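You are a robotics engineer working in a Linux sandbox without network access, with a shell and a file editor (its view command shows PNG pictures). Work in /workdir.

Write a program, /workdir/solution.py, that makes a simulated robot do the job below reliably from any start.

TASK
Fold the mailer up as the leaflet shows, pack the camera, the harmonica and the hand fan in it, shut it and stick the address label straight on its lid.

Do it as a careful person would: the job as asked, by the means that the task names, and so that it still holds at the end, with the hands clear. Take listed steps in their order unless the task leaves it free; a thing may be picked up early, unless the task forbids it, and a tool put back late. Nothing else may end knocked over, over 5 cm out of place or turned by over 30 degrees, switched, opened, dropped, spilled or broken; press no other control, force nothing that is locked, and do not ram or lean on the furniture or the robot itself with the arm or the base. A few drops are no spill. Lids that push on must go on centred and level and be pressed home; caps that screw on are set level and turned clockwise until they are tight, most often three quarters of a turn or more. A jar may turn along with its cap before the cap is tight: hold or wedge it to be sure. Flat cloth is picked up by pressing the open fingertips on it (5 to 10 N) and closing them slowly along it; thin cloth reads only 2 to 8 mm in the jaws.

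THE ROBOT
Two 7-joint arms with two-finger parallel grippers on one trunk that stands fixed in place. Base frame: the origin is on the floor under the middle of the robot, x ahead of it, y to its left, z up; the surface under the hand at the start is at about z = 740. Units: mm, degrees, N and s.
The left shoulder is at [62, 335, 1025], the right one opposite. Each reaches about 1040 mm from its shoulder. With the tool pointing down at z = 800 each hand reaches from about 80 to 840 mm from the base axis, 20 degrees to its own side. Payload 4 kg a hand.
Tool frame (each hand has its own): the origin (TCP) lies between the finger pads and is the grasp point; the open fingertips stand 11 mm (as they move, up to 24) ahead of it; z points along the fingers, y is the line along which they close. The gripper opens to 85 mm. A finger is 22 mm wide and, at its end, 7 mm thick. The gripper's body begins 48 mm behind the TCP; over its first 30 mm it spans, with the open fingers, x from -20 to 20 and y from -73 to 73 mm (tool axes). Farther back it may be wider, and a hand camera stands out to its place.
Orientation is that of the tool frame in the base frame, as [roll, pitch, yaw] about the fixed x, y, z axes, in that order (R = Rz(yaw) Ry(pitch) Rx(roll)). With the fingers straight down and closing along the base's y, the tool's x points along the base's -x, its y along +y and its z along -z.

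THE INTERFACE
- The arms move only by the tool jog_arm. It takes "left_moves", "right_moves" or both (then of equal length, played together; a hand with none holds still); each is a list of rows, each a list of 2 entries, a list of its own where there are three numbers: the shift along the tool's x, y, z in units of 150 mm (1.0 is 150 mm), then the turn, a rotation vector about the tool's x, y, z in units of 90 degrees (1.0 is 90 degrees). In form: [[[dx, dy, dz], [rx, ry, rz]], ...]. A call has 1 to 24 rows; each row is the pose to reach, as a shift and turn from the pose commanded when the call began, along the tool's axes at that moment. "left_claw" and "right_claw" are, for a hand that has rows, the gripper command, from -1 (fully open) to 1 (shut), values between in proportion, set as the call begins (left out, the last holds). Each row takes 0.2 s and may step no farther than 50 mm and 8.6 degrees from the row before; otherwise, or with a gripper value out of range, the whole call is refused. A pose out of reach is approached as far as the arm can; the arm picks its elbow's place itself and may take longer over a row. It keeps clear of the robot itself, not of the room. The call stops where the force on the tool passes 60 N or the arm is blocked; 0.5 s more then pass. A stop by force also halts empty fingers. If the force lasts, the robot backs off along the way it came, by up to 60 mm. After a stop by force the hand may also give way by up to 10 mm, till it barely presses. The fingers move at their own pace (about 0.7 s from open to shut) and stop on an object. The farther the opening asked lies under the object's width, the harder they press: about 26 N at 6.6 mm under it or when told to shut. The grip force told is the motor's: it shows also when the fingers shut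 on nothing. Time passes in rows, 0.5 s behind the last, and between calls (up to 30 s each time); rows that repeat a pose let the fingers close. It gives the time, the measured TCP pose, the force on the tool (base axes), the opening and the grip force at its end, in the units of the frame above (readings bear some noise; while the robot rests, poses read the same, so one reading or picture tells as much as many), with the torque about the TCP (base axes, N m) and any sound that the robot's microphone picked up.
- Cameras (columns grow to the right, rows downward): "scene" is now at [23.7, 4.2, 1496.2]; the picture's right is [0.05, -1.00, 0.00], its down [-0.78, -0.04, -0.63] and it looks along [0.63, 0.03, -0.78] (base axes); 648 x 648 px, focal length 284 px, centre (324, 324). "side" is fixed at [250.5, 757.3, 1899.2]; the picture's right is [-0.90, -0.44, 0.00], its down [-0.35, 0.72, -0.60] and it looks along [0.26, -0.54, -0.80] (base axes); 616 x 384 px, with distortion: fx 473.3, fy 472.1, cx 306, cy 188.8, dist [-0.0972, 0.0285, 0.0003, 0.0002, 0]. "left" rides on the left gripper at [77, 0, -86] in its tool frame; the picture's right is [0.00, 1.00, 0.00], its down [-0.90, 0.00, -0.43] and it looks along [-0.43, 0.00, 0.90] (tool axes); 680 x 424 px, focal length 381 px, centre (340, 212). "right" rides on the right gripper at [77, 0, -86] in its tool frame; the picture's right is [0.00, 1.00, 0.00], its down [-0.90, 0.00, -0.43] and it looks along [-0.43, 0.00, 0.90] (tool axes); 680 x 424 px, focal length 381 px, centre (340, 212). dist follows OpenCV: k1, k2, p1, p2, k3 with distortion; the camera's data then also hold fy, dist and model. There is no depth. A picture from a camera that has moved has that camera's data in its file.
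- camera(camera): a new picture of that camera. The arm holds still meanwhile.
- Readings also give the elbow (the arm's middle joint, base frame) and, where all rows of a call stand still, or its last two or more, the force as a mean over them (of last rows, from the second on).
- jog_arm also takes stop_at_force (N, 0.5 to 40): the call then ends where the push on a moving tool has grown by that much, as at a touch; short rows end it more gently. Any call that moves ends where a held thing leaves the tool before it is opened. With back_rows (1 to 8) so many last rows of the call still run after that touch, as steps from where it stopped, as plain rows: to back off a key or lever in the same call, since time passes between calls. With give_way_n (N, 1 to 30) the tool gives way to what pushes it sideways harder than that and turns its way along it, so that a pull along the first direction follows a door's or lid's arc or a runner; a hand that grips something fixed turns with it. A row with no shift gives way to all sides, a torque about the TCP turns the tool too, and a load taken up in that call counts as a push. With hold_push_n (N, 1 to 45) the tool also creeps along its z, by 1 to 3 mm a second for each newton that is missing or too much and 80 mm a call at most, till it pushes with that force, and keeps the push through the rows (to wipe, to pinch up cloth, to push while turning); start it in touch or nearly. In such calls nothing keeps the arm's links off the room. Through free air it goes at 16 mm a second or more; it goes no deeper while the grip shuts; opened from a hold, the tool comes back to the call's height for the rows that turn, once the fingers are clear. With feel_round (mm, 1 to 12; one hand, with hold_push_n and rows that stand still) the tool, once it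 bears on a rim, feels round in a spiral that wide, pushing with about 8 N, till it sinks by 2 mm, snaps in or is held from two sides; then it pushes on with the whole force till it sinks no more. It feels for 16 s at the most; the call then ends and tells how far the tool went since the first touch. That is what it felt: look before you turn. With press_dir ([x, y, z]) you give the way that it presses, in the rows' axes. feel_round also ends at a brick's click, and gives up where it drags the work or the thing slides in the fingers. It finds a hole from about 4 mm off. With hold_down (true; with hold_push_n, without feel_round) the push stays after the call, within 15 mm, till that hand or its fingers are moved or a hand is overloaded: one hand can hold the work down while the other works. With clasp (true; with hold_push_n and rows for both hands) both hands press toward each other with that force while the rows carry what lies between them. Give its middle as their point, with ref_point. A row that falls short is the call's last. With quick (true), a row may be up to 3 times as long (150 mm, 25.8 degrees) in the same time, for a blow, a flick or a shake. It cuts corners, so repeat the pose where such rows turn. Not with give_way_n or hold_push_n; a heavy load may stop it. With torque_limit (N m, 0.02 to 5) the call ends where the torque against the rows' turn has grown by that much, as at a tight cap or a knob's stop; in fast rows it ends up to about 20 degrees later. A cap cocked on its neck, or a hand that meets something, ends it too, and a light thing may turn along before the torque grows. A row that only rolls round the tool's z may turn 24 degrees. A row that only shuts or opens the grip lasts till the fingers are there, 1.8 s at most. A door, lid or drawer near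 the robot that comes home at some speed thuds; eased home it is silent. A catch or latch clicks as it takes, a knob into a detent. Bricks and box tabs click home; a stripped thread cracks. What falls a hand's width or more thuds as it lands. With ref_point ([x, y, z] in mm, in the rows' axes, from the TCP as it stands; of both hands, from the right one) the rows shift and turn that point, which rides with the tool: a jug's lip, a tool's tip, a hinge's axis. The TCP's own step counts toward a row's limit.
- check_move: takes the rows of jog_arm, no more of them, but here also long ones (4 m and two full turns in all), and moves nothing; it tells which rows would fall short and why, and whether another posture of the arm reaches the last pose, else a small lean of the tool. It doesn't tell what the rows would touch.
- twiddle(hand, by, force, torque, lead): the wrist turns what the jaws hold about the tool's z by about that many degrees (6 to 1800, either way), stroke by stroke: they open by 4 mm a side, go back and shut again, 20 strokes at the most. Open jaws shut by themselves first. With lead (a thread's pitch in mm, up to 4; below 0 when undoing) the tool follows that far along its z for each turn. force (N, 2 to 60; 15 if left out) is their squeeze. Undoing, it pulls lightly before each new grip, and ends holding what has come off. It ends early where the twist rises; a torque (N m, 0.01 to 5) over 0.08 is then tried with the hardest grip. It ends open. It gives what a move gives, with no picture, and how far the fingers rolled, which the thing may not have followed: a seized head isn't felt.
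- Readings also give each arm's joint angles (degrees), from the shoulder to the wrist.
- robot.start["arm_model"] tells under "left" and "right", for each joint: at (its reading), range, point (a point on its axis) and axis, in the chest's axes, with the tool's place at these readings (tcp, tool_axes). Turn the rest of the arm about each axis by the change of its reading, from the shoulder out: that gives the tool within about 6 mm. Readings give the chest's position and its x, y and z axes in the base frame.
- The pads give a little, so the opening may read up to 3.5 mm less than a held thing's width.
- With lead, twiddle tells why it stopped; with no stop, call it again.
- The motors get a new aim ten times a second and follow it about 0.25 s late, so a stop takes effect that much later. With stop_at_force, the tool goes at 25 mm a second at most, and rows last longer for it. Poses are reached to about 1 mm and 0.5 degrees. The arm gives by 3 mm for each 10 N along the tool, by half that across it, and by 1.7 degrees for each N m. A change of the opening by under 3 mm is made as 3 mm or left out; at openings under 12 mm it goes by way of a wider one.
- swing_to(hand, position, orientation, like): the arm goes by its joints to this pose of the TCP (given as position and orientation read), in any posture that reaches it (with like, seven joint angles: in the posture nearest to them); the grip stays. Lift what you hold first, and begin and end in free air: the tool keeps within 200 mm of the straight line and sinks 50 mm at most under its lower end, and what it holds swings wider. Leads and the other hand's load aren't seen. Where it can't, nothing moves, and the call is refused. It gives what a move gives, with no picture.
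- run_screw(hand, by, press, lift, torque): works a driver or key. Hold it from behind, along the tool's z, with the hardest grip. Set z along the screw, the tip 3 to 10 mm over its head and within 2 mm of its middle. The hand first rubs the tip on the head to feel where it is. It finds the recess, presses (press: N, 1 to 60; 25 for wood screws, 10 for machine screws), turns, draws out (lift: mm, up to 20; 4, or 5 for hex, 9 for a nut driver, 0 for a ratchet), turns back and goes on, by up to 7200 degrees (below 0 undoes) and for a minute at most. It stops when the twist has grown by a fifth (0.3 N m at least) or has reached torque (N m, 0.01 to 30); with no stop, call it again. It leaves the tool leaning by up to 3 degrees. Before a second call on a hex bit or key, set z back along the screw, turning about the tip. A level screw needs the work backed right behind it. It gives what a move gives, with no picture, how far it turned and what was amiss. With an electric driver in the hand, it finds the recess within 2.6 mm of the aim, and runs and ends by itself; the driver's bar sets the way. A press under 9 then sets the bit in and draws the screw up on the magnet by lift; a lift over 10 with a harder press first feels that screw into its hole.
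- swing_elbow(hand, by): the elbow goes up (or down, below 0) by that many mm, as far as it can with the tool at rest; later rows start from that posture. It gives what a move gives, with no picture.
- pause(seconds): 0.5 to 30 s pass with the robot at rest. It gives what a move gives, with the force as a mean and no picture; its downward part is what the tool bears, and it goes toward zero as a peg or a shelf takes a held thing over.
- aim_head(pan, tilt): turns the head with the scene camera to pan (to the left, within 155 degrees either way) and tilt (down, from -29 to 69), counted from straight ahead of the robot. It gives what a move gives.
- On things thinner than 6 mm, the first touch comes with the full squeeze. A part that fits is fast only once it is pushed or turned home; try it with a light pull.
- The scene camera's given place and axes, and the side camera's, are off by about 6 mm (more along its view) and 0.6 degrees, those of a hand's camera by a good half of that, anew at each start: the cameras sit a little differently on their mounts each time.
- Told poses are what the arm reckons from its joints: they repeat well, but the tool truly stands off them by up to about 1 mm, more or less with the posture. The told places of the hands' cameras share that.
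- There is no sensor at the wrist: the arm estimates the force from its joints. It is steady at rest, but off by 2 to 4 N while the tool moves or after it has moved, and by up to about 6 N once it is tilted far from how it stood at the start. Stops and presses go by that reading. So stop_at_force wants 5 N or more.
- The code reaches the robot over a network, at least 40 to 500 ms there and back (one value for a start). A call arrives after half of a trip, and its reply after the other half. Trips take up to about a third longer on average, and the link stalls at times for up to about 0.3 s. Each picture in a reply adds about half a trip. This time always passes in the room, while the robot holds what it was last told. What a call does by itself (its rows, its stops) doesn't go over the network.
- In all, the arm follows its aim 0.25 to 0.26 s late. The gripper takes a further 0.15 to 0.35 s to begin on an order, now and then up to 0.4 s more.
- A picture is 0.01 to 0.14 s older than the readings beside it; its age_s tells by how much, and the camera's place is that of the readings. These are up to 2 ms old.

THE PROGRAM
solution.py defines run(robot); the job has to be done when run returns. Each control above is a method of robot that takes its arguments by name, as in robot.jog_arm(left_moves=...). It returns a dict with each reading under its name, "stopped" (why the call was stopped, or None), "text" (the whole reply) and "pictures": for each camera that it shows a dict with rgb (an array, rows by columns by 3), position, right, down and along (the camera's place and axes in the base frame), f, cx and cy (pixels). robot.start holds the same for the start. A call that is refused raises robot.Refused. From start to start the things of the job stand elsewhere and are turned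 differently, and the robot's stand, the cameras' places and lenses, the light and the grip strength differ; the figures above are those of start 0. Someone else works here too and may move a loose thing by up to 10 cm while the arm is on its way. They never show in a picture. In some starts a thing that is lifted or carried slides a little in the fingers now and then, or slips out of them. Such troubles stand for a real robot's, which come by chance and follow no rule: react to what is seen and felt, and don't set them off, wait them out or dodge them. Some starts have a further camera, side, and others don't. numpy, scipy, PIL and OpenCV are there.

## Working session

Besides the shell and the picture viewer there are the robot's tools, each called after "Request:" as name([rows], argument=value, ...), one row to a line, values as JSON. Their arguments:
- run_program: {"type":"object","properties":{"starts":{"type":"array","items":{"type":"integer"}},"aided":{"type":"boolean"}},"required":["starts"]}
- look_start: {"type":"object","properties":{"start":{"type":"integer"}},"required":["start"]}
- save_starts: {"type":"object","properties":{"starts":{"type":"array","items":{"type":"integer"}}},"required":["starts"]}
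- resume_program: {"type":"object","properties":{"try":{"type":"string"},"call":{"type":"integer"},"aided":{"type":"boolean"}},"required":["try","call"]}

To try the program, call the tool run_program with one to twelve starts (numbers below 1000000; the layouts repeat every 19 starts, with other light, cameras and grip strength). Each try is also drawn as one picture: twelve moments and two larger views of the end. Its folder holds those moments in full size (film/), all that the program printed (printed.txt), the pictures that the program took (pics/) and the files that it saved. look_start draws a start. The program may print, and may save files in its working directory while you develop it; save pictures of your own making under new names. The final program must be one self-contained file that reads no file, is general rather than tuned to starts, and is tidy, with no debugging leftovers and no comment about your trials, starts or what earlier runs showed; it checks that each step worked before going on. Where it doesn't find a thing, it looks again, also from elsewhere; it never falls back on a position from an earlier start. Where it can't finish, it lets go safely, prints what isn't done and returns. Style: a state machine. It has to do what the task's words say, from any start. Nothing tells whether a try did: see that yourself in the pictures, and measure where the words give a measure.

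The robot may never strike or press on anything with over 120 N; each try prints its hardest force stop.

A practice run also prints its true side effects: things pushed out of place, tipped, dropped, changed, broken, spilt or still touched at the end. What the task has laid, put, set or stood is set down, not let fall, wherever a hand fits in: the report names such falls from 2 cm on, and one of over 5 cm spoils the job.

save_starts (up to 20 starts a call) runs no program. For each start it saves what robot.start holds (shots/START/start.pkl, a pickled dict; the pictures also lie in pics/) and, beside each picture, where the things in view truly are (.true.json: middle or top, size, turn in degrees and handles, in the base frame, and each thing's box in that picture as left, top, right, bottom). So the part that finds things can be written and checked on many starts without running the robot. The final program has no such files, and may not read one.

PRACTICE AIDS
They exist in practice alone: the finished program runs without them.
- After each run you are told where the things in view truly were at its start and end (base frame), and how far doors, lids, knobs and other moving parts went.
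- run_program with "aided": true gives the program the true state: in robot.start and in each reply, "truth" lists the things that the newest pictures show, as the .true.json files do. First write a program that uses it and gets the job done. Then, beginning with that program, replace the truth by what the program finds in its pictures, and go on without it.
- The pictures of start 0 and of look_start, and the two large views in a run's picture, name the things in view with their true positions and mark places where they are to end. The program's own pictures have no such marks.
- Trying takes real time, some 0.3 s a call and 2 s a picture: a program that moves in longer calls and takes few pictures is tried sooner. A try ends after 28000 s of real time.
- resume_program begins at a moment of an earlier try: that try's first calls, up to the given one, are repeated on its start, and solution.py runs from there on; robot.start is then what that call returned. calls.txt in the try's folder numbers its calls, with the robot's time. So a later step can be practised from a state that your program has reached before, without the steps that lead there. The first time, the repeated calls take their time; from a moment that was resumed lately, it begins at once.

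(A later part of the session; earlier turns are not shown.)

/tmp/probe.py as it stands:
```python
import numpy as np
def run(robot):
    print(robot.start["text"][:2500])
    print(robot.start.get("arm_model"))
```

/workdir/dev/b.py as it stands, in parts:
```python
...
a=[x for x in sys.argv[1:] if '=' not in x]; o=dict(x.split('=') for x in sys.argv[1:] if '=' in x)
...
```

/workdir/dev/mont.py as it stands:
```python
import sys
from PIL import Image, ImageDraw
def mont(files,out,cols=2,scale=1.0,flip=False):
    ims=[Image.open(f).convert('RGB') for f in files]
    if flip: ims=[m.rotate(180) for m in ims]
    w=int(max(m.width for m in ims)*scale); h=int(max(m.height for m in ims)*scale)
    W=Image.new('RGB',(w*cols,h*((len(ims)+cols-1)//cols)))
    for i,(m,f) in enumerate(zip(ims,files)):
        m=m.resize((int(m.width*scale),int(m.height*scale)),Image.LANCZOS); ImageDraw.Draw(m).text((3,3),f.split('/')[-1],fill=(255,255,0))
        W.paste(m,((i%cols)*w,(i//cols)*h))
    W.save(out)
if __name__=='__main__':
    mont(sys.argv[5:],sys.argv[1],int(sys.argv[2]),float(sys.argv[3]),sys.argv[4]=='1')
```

View /workdir/v/a.png

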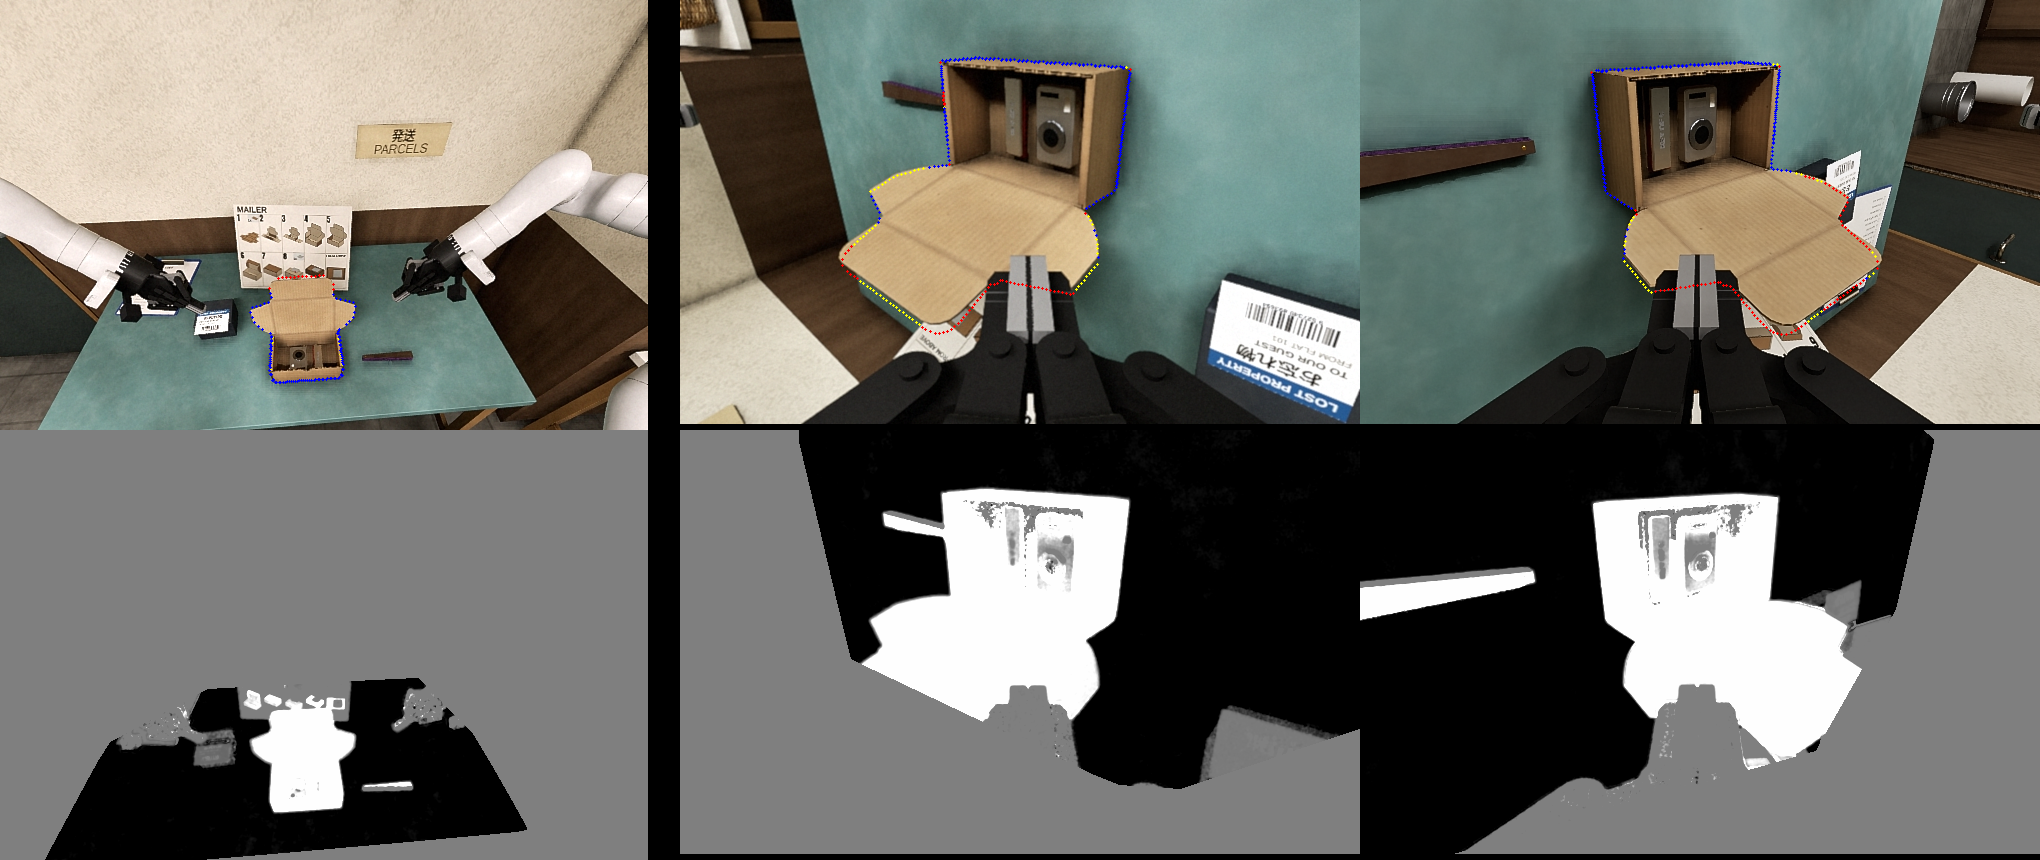

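View /workdir/v/b.png

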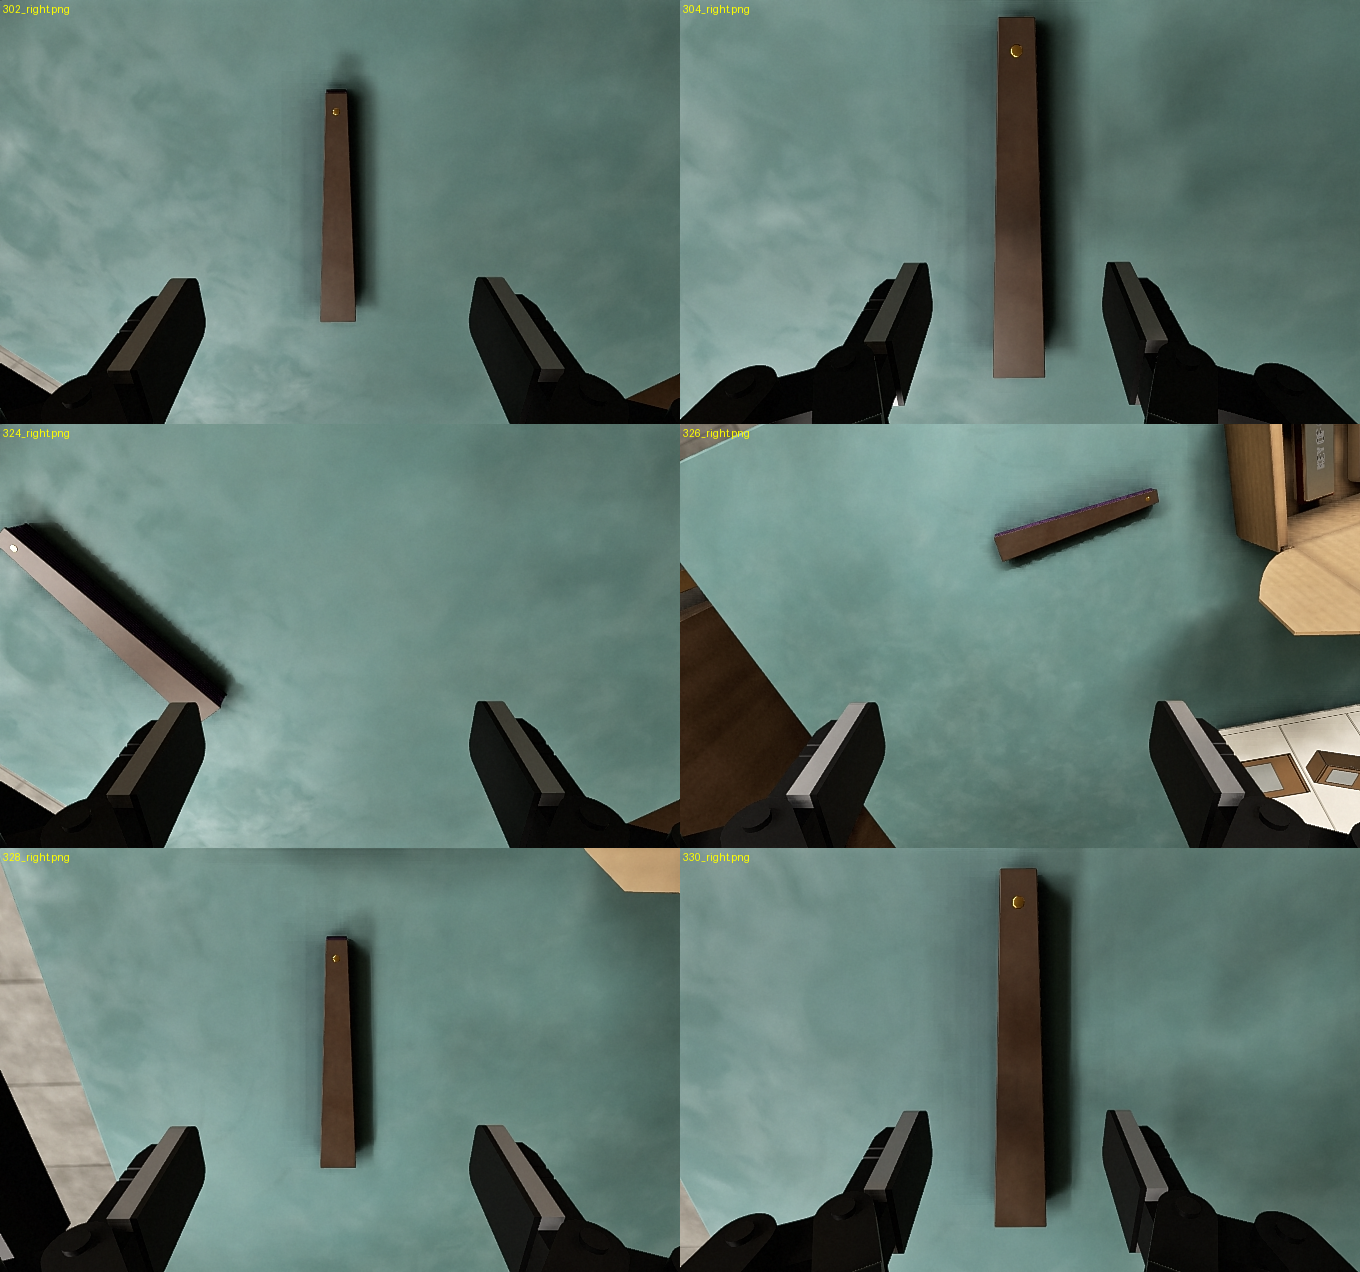

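```bash
cd /workdir && for d in runs/142_*; do echo $d $(tail -1 $d/calls.txt) "swing:" $(grep swing_to $d/calls.txt | awk '{printf "%s@%s ",$1,$2}') $(cat $d/printed.txt | cut -c1-60); done; ls runs/142_start3002/film
```

```text
runs/142_start3002 504 1020.7 s camera swing: 2@18.1 28@77.2 32@86.9 288@596.0 291@601.6 314@638.2 317@645.0 350@710.1 353@718.7
runs/142_start3003 395 915.6 s camera swing: 2@17.6
runs/142_start3004 382 621.8 s jog_arm swing: 280@512.3 283@519.0 Stopped because a hand could not reach its pose. Not done: f
runs/142_start3005 413 852.5 s camera swing:
runs/142_start3006 433 826.5 s camera swing: 2@18.0 64@143.8
runs/142_start3007 434 799.7 s camera swing: 2@18.0 279@522.8 282@527.4
runs/142_start3008 423 930.2 s camera swing: 2@17.8
runs/142_start3009 401 806.6 s camera swing:
runs/142_start3010 411 798.7 s camera swing: 2@17.7
runs/142_start3011 441 834.5 s camera swing: 266@509.6 269@514.8
00_0s.png
01_79s.png
02_123s.png
03_235s.png
04_321s.png
05_454s.png
06_525s.png
07_649s.png
08_759s.png
09_919s.png
10_980s.png
11_1021s.png
```

View /workdir/runs/142_start3002/film.png

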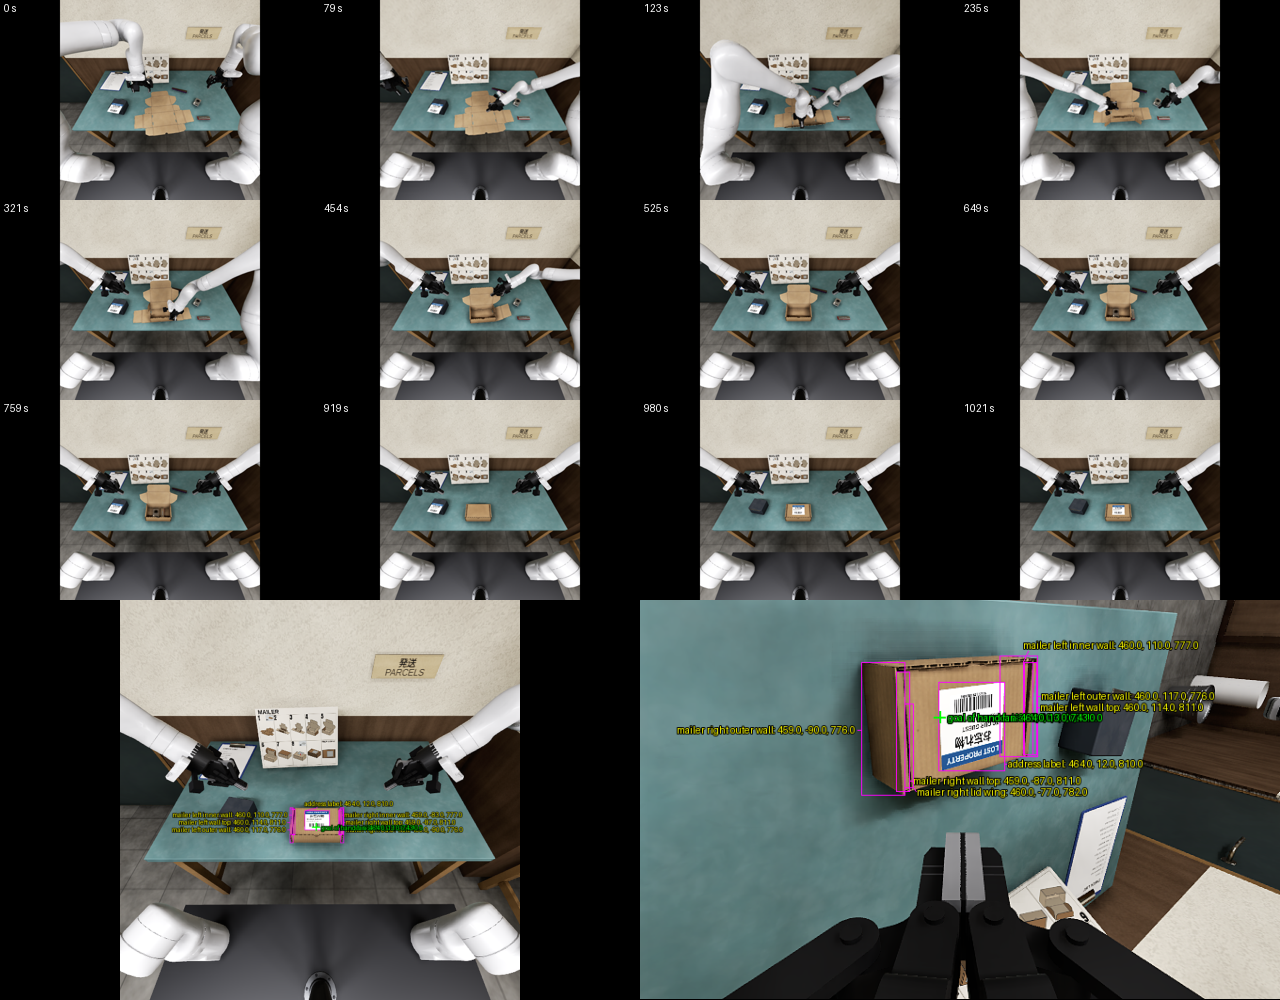

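```bash
cd /workdir && sed -n 275,372p runs/142_start3002/calls.txt | awk '{printf "%s:%s:%s ",$1,$2,substr($4,1,3)}'; echo; ls runs/142_start3002/pics/*.png | xargs -n1 basename | awk -F_ '$1>300 && $1<440' | tr '\n' ' '; python3 dev/mont.py v/b.png 4 0.62 0 $(ls runs/142_start3002/pics/*_right.png | awk -F/ '{split($4,a,"_"); if (a[1]>312 && a[1]<425) print}')
```

```text
275:572.1:cam 276:577.2:jog 277:577.4:cam 278:579.0:jog 279:579.2:cam 280:581.7:jog 281:583.4:jog 282:584.5:jog 283:587.9:jog 284:589.5:jog 285:591.0:jog 286:592.5:jog 287:594.9:jog 288:596.0:swi 289:597.4:jog 290:600.1:jog 291:601.6:swi 292:602.9:jog 293:605.8:jog 294:606.1:cam 295:606.4:cam 296:606.8:cam 297:612.6:jog 298:613.0:cam 299:616.8:jog 300:617.0:cam 301:619.4:jog 302:619.6:cam 303:621.1:jog 304:621.4:cam 305:623.9:jog 306:625.6:jog 307:626.7:jog 308:628.2:jog 309:630.2:jog 310:631.7:jog 311:633.2:jog 312:635.0:jog 313:637.3:jog 314:638.2:swi 315:639.6:jog 316:643.3:jog 317:645.0:swi 318:646.3:jog 319:649.0:jog 320:649.3:cam 321:649.6:cam 322:650.0:cam 323:655.6:jog 324:655.8:cam 325:659.1:jog 326:663.0:jog 327:666.1:jog 328:667.5:jog 329:668.4:jog 330:672.0:jog 331:672.2:cam 332:673.8:jog 333:674.0:cam 334:677.7:jog 335:681.6:jog 336:683.9:jog 337:685.3:jog 338:688.8:jog 339:689.0:cam 340:694.7:jog 341:695.0:cam 342:697.5:jog 343:699.0:jog 344:700.1:jog 345:702.2:jog 346:703.7:jog 347:705.3:jog 348:706.8:jog 349:709.1:jog 350:710.1:swi 351:711.5:jog 352:715.8:jog 353:718.7:swi 354:720.0:jog 355:723.0:jog 356:723.2:cam 357:723.6:cam 358:724.0:cam 359:731.8:jog 360:732.7:jog 361:732.9:cam 362:735.1:jog 363:735.3:cam 364:736.9:jog 365:737.1:cam 366:739.6:jog 367:741.3:jog 368:742.5:jog 369:747.4:jog 370:749.5:jog 371:751.0:jog 372:752.9:jog 
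306_scene.png 307_left.png 308_right.png 310_right.png 312_right.png 328_scene.png 329_left.png 330_right.png 332_right.png 334_right.png 336_right.png 338_right.png 355_scene.png 356_left.png 357_right.png 359_right.png 366_right.png 368_right.png 375_right.png 377_right.png 393_scene.png 394_left.png 395_right.png 398_right.png 400_right.png 402_right.png 413_scene.png 414_left.png 415_right.png 417_right.png 419_right.png 430_scene.png 431_left.png 432_right.png 
```

View /workdir/v/b.png

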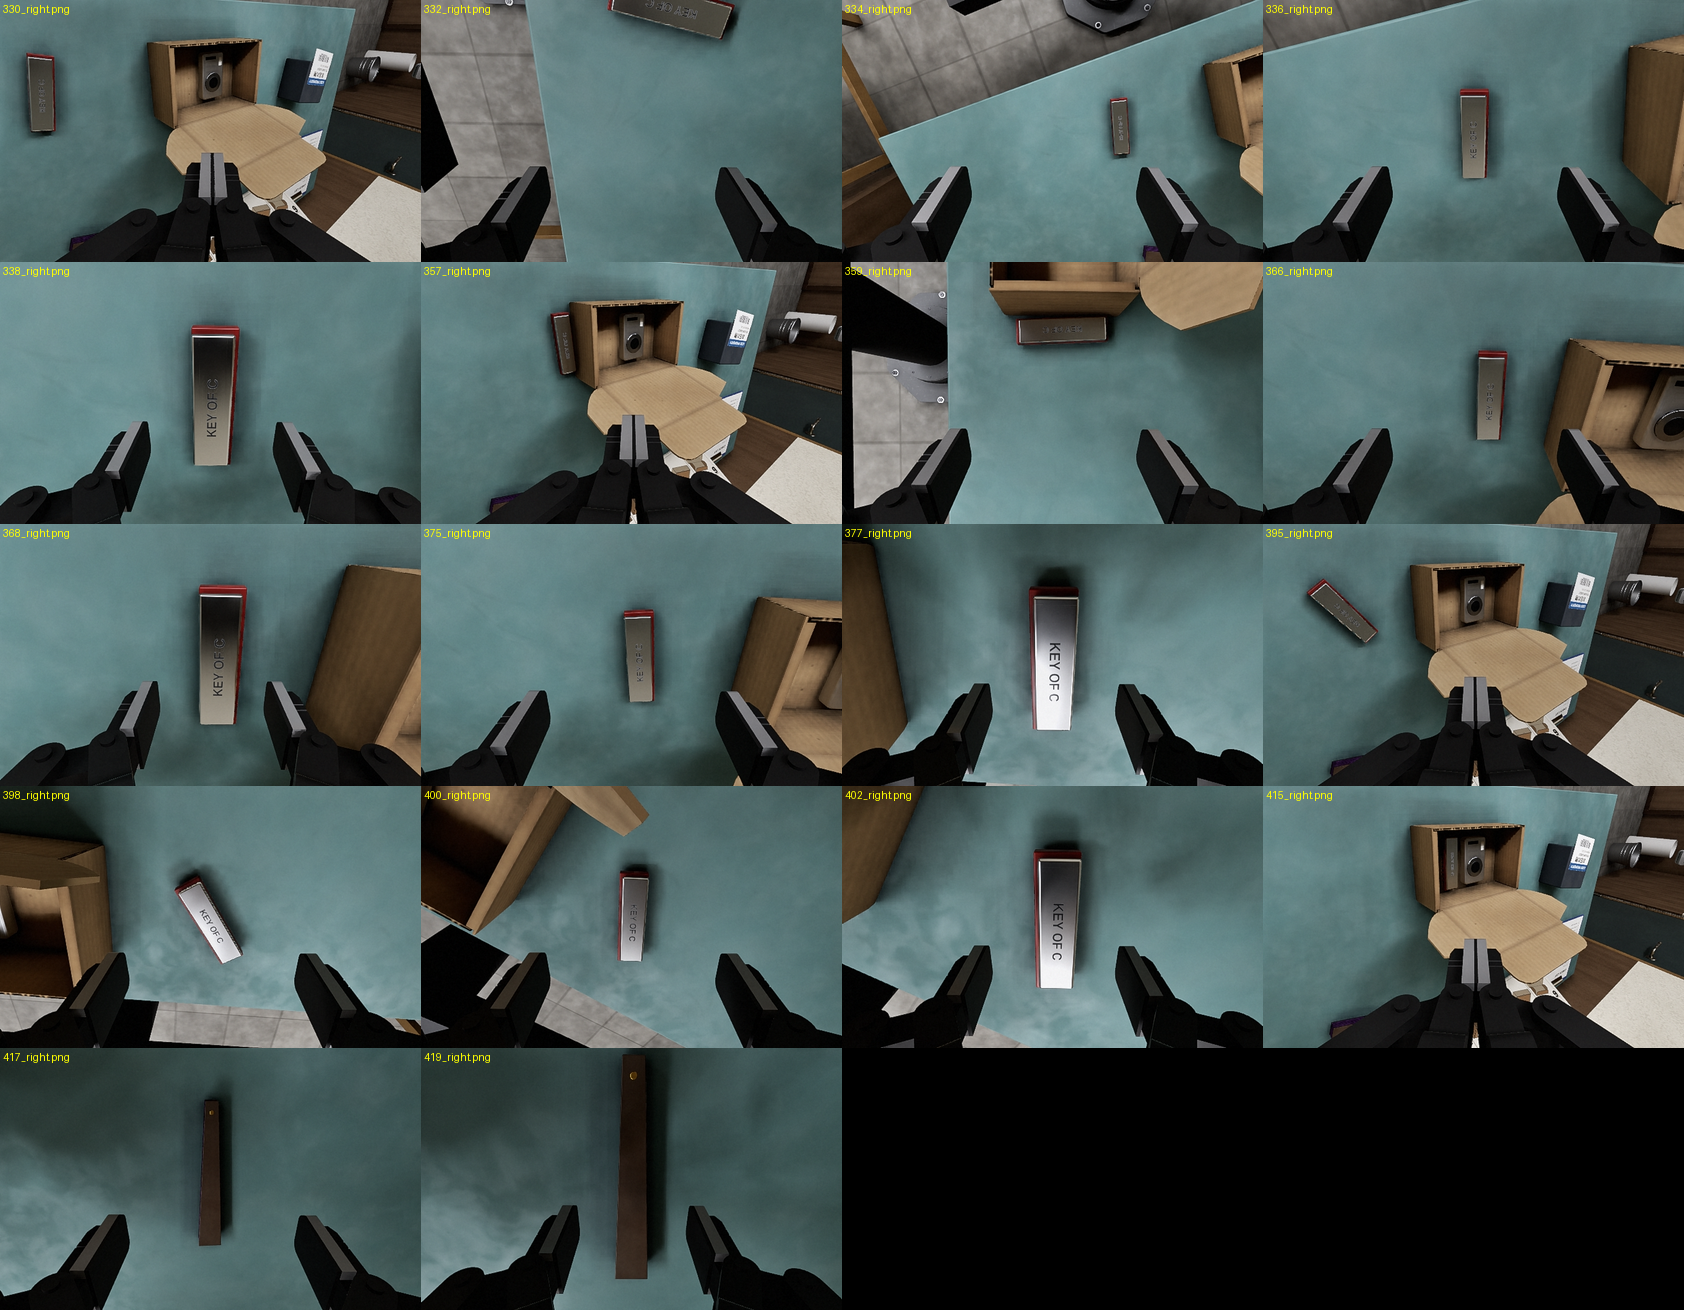

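```bash
cd /workdir && sed -n 1,40p runs/142_start3002/calls.txt | awk '{printf "%s:%s:%s ",$1,$2,substr($4,1,3)}'; echo; python3 dev/mont.py v/b.png 4 0.62 0 $(ls runs/142_start3002/pics/*.png | awk -F/ '{split($4,a,"_"); if (a[1]>11 && a[1]<60) print}') runs/142_start3002/film/01_79s.png; cp /tmp/probe.py solution.py; sed -i '/arm_model/d' solution.py
```

```text
1:1.9:jog 2:18.1:swi 3:19.4:jog 4:20.7:jog 5:23.6:jog 6:23.9:cam 7:30.6:jog 8:30.9:cam 9:31.2:cam 10:37.0:jog 11:37.2:cam 12:37.6:cam 13:41.2:jog 14:41.4:cam 15:44.0:jog 16:44.2:cam 17:52.3:jog 18:52.6:cam 19:54.4:jog 20:57.0:jog 21:57.9:jog 22:60.5:jog 23:63.2:jog 24:64.7:jog 25:66.2:jog 26:67.8:jog 27:72.6:jog 28:77.2:swi 29:78.5:jog 30:84.1:jog 31:85.4:jog 32:86.9:swi 33:88.2:jog 34:91.4:jog 35:91.6:cam 36:92.0:cam 37:92.4:cam 38:101.5:jog 39:102.5:jog 40:102.7:cam 
```

View /workdir/v/b.png

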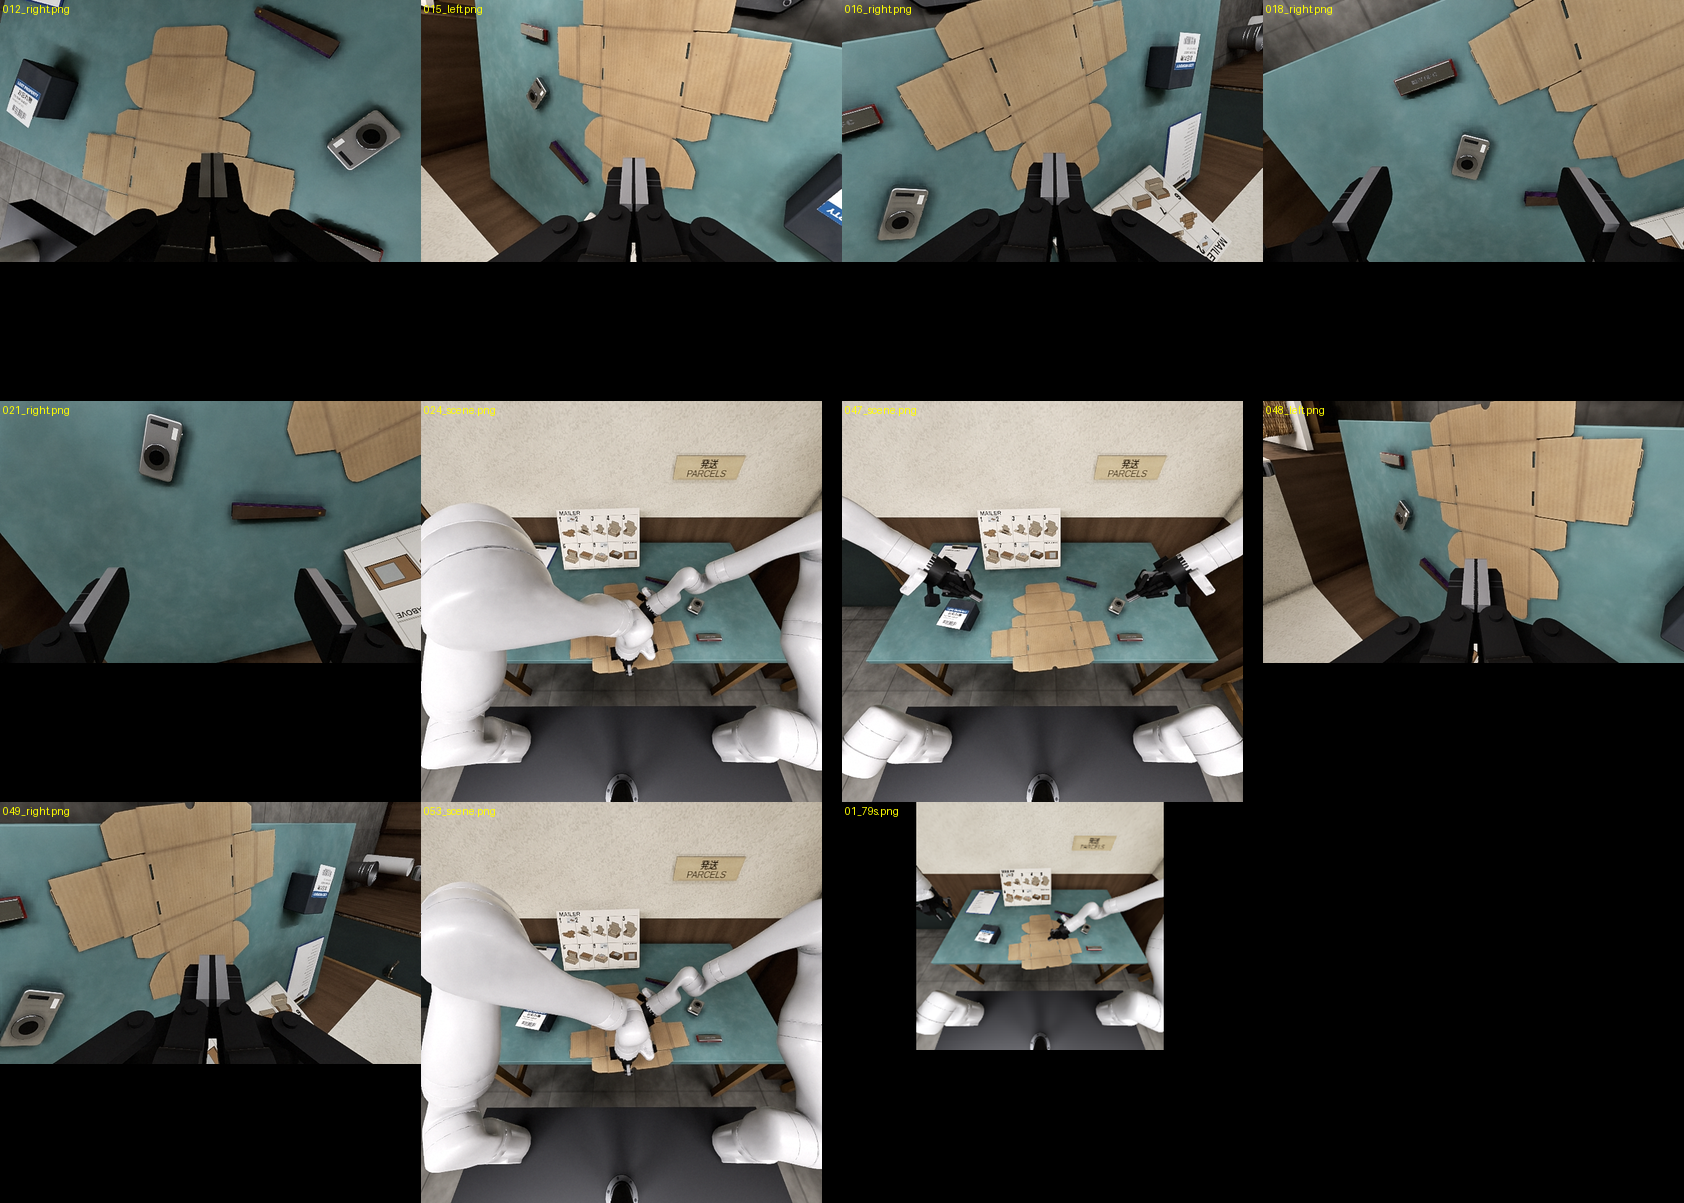

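```bash
cd /workdir && cat > solution.py <<'EOF'
def run(robot):
    print("\n".join(l[:220] for l in robot.start["text"].splitlines() if not l.startswith(("chest","head","right_j","right_e"))))
    print(robot.start["stopped"])
EOF
```

```text
(no output)
```

Request:
resume_program(try="142_start3002", call=23)

```text
start 3002: the program ran to its end; ended at 63 s after 0 calls; force stops 0; side effects: return box is still touched; return box front is still touched; picture: runs/144_start3002/film.png
truly, at the start (base frame, mm): mailer middle [420.0, -34.0, 741.0], turned -83.0 degrees; camera middle [588.0, -354.0, 750.0], turned -36.0 degrees; mailer inside top [424.0, -34.0, 743.0], turned -83.0 degrees; harmonica middle [422.0, -371.0, 749.0], turned 90.0 degrees; hand fan middle [750.0, -205.0, 748.0], turned -110.0 degrees; address label middle [480.0, 370.0, 815.0], turned -102.0 degrees; mailer left outer wall middle [403.0, 103.0, 741.0], turned to 0.0 degrees (shut 90.0, open 0.0); mailer left wall top middle [398.0, 140.0, 741.0], turned to 0.0 degrees (shut 90.0, open 0.0); mailer left back ear middle [500.0, 106.0, 741.0], turned to 0.0 degrees (shut 90.0, open 0.0); mailer right inner wall middle [447.0, -246.0, 741.0], turned to 0.0 degrees (shut 90.0, open 0.0); mailer left inner wall middle [393.0, 177.0, 741.0], turned to 0.0 degrees (shut 90.0, open 0.0); mailer right wall top middle [443.0, -209.0, 741.0], turned to 0.0 degrees (shut 90.0, open 0.0); mailer left front ear middle [307.0, 81.0, 741.0], turned to -0.0 degrees (shut 90.0, open 0.0); mailer back wall middle [518.0, -22.0, 741.0], turned to -0.0 degrees (shut 90.0, open 0.0); mailer left lid wing middle [600.0, 108.0, 741.0], turned to 0.0 degrees (shut 90.0, open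 0.0); mailer right outer wall middle [438.0, -171.0, 741.0], turned to 0.0 degrees (shut 90.0, open 0.0)
truly, at the end (base frame, mm): mailer middle [421.0, -34.0, 741.0], turned -83.0 degrees; camera middle [588.0, -354.0, 750.0], turned -36.0 degrees; mailer inside top [425.0, -33.0, 743.0], turned -83.0 degrees; harmonica middle [422.0, -371.0, 749.0], turned 90.0 degrees; hand fan middle [750.0, -205.0, 748.0], turned -110.0 degrees; address label middle [480.0, 370.0, 815.0], turned -102.0 degrees; mailer front wall middle [323.0, -46.0, 745.0], turned to 6.1 degrees (shut 90.0, open 0.0); mailer back wall middle [519.0, -22.0, 741.0], turned to 0.0 degrees (shut 90.0, open 0.0); mailer left front ear middle [308.0, 82.0, 745.0], turned to 0.0 degrees (shut 90.0, open 0.0); mailer left outer wall middle [404.0, 103.0, 741.0], turned to 0.0 degrees (shut 90.0, open 0.0); mailer left back ear middle [501.0, 106.0, 741.0], turned to 0.0 degrees (shut 90.0, open 0.0); mailer right outer wall middle [438.0, -171.0, 741.0], turned to 0.0 degrees (shut 90.0, open 0.0); mailer right back ear middle [533.0, -150.0, 741.0], turned to 0.0 degrees (shut 90.0, open 0.0); mailer lid middle [615.0, -10.0, 742.0], turned to -0.0 degrees (shut 90.0, open 0.0); mailer right front ear middle [340.0, -174.0, 745.0], turned to 0.1 degrees (shut 90.0, open 0.0); mailer left wall top middle [399.0, 141.0, 742.0], turned to -0.0 degrees (shut 90.0, open 0.0)
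truly, parts that move: mailer left outer wall turns from 90 (shut) to 0 (open) degrees: 0 at the start, 0 to 0 on the way, 0 at the end; mailer left wall top turns from 90 (shut) to 0 (open) degrees: 0 at the start, 0 to 0 on the way, -0 at the end; mailer left back ear turns from 90 (shut) to 0 (open) degrees: 0 at the start, 0 to 0 on the way, 0 at the end; mailer right inner wall turns from 90 (shut) to 0 (open) degrees: 0 at the start, 0 to 0 on the way, 0 at the end; mailer left inner wall turns from 90 (shut) to 0 (open) degrees: 0 at the start, 0 to 0 on the way, 0 at the end; mailer right wall top turns from 90 (shut) to 0 (open) degrees: 0 at the start, 0 to 0 on the way, 0 at the end; mailer left front ear turns from 90 (shut) to 0 (open) degrees: -0 at the start, -0 to -0 on the way, 0 at the end; mailer back wall turns from 90 (shut) to 0 (open) degrees: -0 at the start, -0 to -0 on the way, 0 at the end
t: 63.2
left_position: [301.8, -15.7, 769.3]
left_orientation: [-174.3, 0.3, -82.8]
left_contact_force: [-11.3, -2.0, -0.2]
left_moment: [-0.16, 0.13, -0.04]
left_grip_width: 38.9
left_gripper_force: 5.3
left_joint angles: [66.4, 38.6, 11.0, 113.6, -3.5, 26.2, 28.1]
left_elbow: [171.0, 90.8, 1353.0]
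right_position: [455.8, -26.5, 762.9]
right_orientation: [-137.4, -0.8, 7.6]
right_contact_force: [2.6, 1.7, 31.9]
right_moment: [-0.06, 0.24, 0.1]
right_grip_width: 0.0
right_gripper_force: 24.0
left joints allow a turn about the tool's z of: [210.0, -170.0]
None
```

Request:
resume_program(try="142_start3002", call=24)

```text
start 3002: the program ran to its end; ended at 65 s after 0 calls; force stops 1, the hardest at 60 N; side effects: return box is still touched; picture: runs/145_start3002/film.png
truly, at the start (base frame, mm): mailer middle [420.0, -34.0, 741.0], turned -83.0 degrees; camera middle [588.0, -354.0, 750.0], turned -36.0 degrees; mailer inside top [424.0, -34.0, 743.0], turned -83.0 degrees; harmonica middle [422.0, -371.0, 749.0], turned 90.0 degrees; hand fan middle [750.0, -205.0, 748.0], turned -110.0 degrees; address label middle [480.0, 370.0, 815.0], turned -102.0 degrees; mailer left outer wall middle [403.0, 103.0, 741.0], turned to 0.0 degrees (shut 90.0, open 0.0); mailer left wall top middle [398.0, 140.0, 741.0], turned to 0.0 degrees (shut 90.0, open 0.0); mailer left back ear middle [500.0, 106.0, 741.0], turned to 0.0 degrees (shut 90.0, open 0.0); mailer right inner wall middle [447.0, -246.0, 741.0], turned to 0.0 degrees (shut 90.0, open 0.0); mailer left inner wall middle [393.0, 177.0, 741.0], turned to 0.0 degrees (shut 90.0, open 0.0); mailer right wall top middle [443.0, -209.0, 741.0], turned to 0.0 degrees (shut 90.0, open 0.0); mailer left front ear middle [307.0, 81.0, 741.0], turned to -0.0 degrees (shut 90.0, open 0.0); mailer back wall middle [518.0, -22.0, 741.0], turned to -0.0 degrees (shut 90.0, open 0.0); mailer left lid wing middle [600.0, 108.0, 741.0], turned to 0.0 degrees (shut 90.0, open 0.0);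 mailer right outer wall middle [438.0, -171.0, 741.0], turned to 0.0 degrees (shut 90.0, open 0.0)
truly, at the end (base frame, mm): mailer middle [424.0, -34.0, 741.0], turned -84.0 degrees; camera middle [588.0, -354.0, 750.0], turned -36.0 degrees; mailer inside top [428.0, -33.0, 743.0], turned -84.0 degrees; harmonica middle [422.0, -371.0, 749.0], turned 90.0 degrees; hand fan middle [750.0, -205.0, 748.0], turned -110.0 degrees; address label middle [480.0, 370.0, 815.0], turned -102.0 degrees; mailer front wall middle [326.0, -45.0, 742.0], turned to 0.0 degrees (shut 90.0, open 0.0); mailer back wall middle [522.0, -23.0, 742.0], turned to 0.0 degrees (shut 90.0, open 0.0); mailer left front ear middle [313.0, 83.0, 742.0], turned to 0.0 degrees (shut 90.0, open 0.0); mailer left outer wall middle [408.0, 103.0, 742.0], turned to 0.3 degrees (shut 90.0, open 0.0); mailer left back ear middle [506.0, 105.0, 742.0], turned to 0.4 degrees (shut 90.0, open 0.0); mailer right outer wall middle [439.0, -171.0, 742.0], turned to 0.1 degrees (shut 90.0, open 0.0); mailer right back ear middle [535.0, -151.0, 742.0], turned to 0.0 degrees (shut 90.0, open 0.0); mailer lid middle [618.0, -12.0, 742.0], turned to -0.0 degrees (shut 90.0, open 0.0); mailer right front ear middle [341.0, -172.0, 742.0], turned to 0.1 degrees (shut 90.0, open 0.0); mailer left wall top middle [404.0, 141.0, 742.0], turned to 0.0 degrees (shut 90.0, open 0.0)
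truly, parts that move: mailer left outer wall turns from 90 (shut) to 0 (open) degrees: 0 at the start, 0 to 0.3 on the way, 0.3 at the end; mailer left wall top turns from 90 (shut) to 0 (open) degrees: 0 at the start, 0 to 0 on the way, 0 at the end; mailer left back ear turns from 90 (shut) to 0 (open) degrees: 0 at the start, 0 to 0.4 on the way, 0.4 at the end; mailer right inner wall turns from 90 (shut) to 0 (open) degrees: 0 at the start, 0 to 0 on the way, 0 at the end; mailer left inner wall turns from 90 (shut) to 0 (open) degrees: 0 at the start, 0 to 0 on the way, 0 at the end; mailer right wall top turns from 90 (shut) to 0 (open) degrees: 0 at the start, 0 to 0 on the way, 0 at the end; mailer left front ear turns from 90 (shut) to 0 (open) degrees: -0 at the start, -0 to -0 on the way, 0 at the end; mailer back wall turns from 90 (shut) to 0 (open) degrees: -0 at the start, -0 to -0 on the way, 0 at the end
t: 64.7
left_position: [304.8, -14.8, 779.9]
left_orientation: [-173.2, 0.5, -82.6]
left_contact_force: [-0.5, -0.5, 0.4]
left_moment: [0.18, -0.15, 0.0]
left_grip_width: 37.3
left_gripper_force: 0.1
left_joint angles: [68.0, 37.3, 12.5, 113.5, -2.4, 27.5, 26.6]
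left_elbow: [161.0, 93.8, 1358.0]
right_position: [456.9, -26.9, 763.3]
right_orientation: [-137.0, -0.7, 7.5]
right_contact_force: [1.7, 0.7, 4.7]
right_moment: [-0.19, 0.18, 0.02]
right_grip_width: 0.0
right_gripper_force: 24.1
left joints allow a turn about the tool's z of: [210.0, -160.0]
stops so far: 1, the hardest at 60 N
stopped in row 5 (right hand): the force on the tool passed its limit at 60 N (the readings are from after the stop); the commanded pose is now the measured one
stopped in row 5 (right hand): the force on the tool passed its limit at 60 N (the readings are from after the stop); the commanded pose is now the measured one
```

```bash
cd /workdir && python3 dev/b.py final && cat > dev/t_scoop.py <<'EOF'
import glob,json,re,os
import numpy as np
for d in sorted(glob.glob('runs/1[0-3]*')):
    if not os.path.exists(d+'/out.txt'): continue
    S={m[1]:int(m[2]) for m in (re.match(r'(\S.*) #(\d+) t',l) for l in open(d+'/out.txt')) if m}
    if 'raise the front wall' not in S or 'raise the back wall' not in S: continue
    L=[e for e in map(json.loads,open(d+'/log.jsonl')) if S['raise the front wall']<e['n']<S['raise the back wall'] and e['control']=='jog_arm']
    F=[(np.array(e['left_contact_force']),np.array(e['right_contact_force'])) for e in L]
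    print(d[5:].ljust(14),' '.join('%2.0f/%2.0f'%(np.linalg.norm(a),np.linalg.norm(b)) for a,b in F if max(a[2],b[2])>12))
EOF
python3 dev/t_scoop.py
```

```text
100_start47     2/32  2/29 13/29  9/29 14/29  2/29  3/29  3/29  4/29
100_start49    23/ 1 20/ 1 20/ 8 20/ 9 20/13 20/ 1 20/ 1 20/ 3 20/ 2
100_start52     0/27  1/22  7/22 10/22 10/22  1/22  1/23  5/22  2/23
100_start53     1/27  0/23  5/23  8/23 12/23  1/23  1/23  4/23  3/23
100_start54     2/21  2/16  7/16  9/17 10/17  1/17  1/17  4/17  1/17
100_start55     2/21  2/17 10/17  8/18  8/17  2/17  2/17  6/17  4/17
100_start56     2/23  1/20  9/20  9/20 12/20  1/20  2/20  5/20  1/20
125_start1011  20/ 2 19/ 2 18/12 19/ 8 19/13 19/ 1 19/ 1 19/ 6 19/ 2
125_start1012   1/32  1/29  7/30 11/29 13/29  1/29  1/29  4/29  2/29
125_start1017   1/27  1/22 10/22  8/22 10/22  1/22  1/22  4/22  5/22
125_start1029   2/25  2/21  9/21  8/21 13/21  0/21  0/21  3/21  3/21
131_start1029   1/27  1/22 11/22  8/22 13/22  1/23  1/23  4/23  2/23
131_start2015   2/28  2/28  4/28 10/28 10/27  1/27  0/27  5/27  4/27
131_start2016   2/29  2/28  7/29 10/28 10/28  1/28  1/28  4/28  2/28
131_start2017   3/29  4/26 10/26 12/26 16/25  3/25  3/25  7/25  4/25
131_start2018  20/ 1 19/ 1 19/10 19/ 9 19/12 20/ 1 20/ 0 19/ 4 20/ 3
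131_start2024   1/34  1/30 12/30  9/29 14/29  1/29  1/29  5/29  1/29
131_start2027   1/26  1/24  5/24  9/24 12/24  1/24  1/24  3/24  4/24
131_start2029   2/32  2/28  4/28 10/27 12/27  2/27  2/27  4/27  4/27
```

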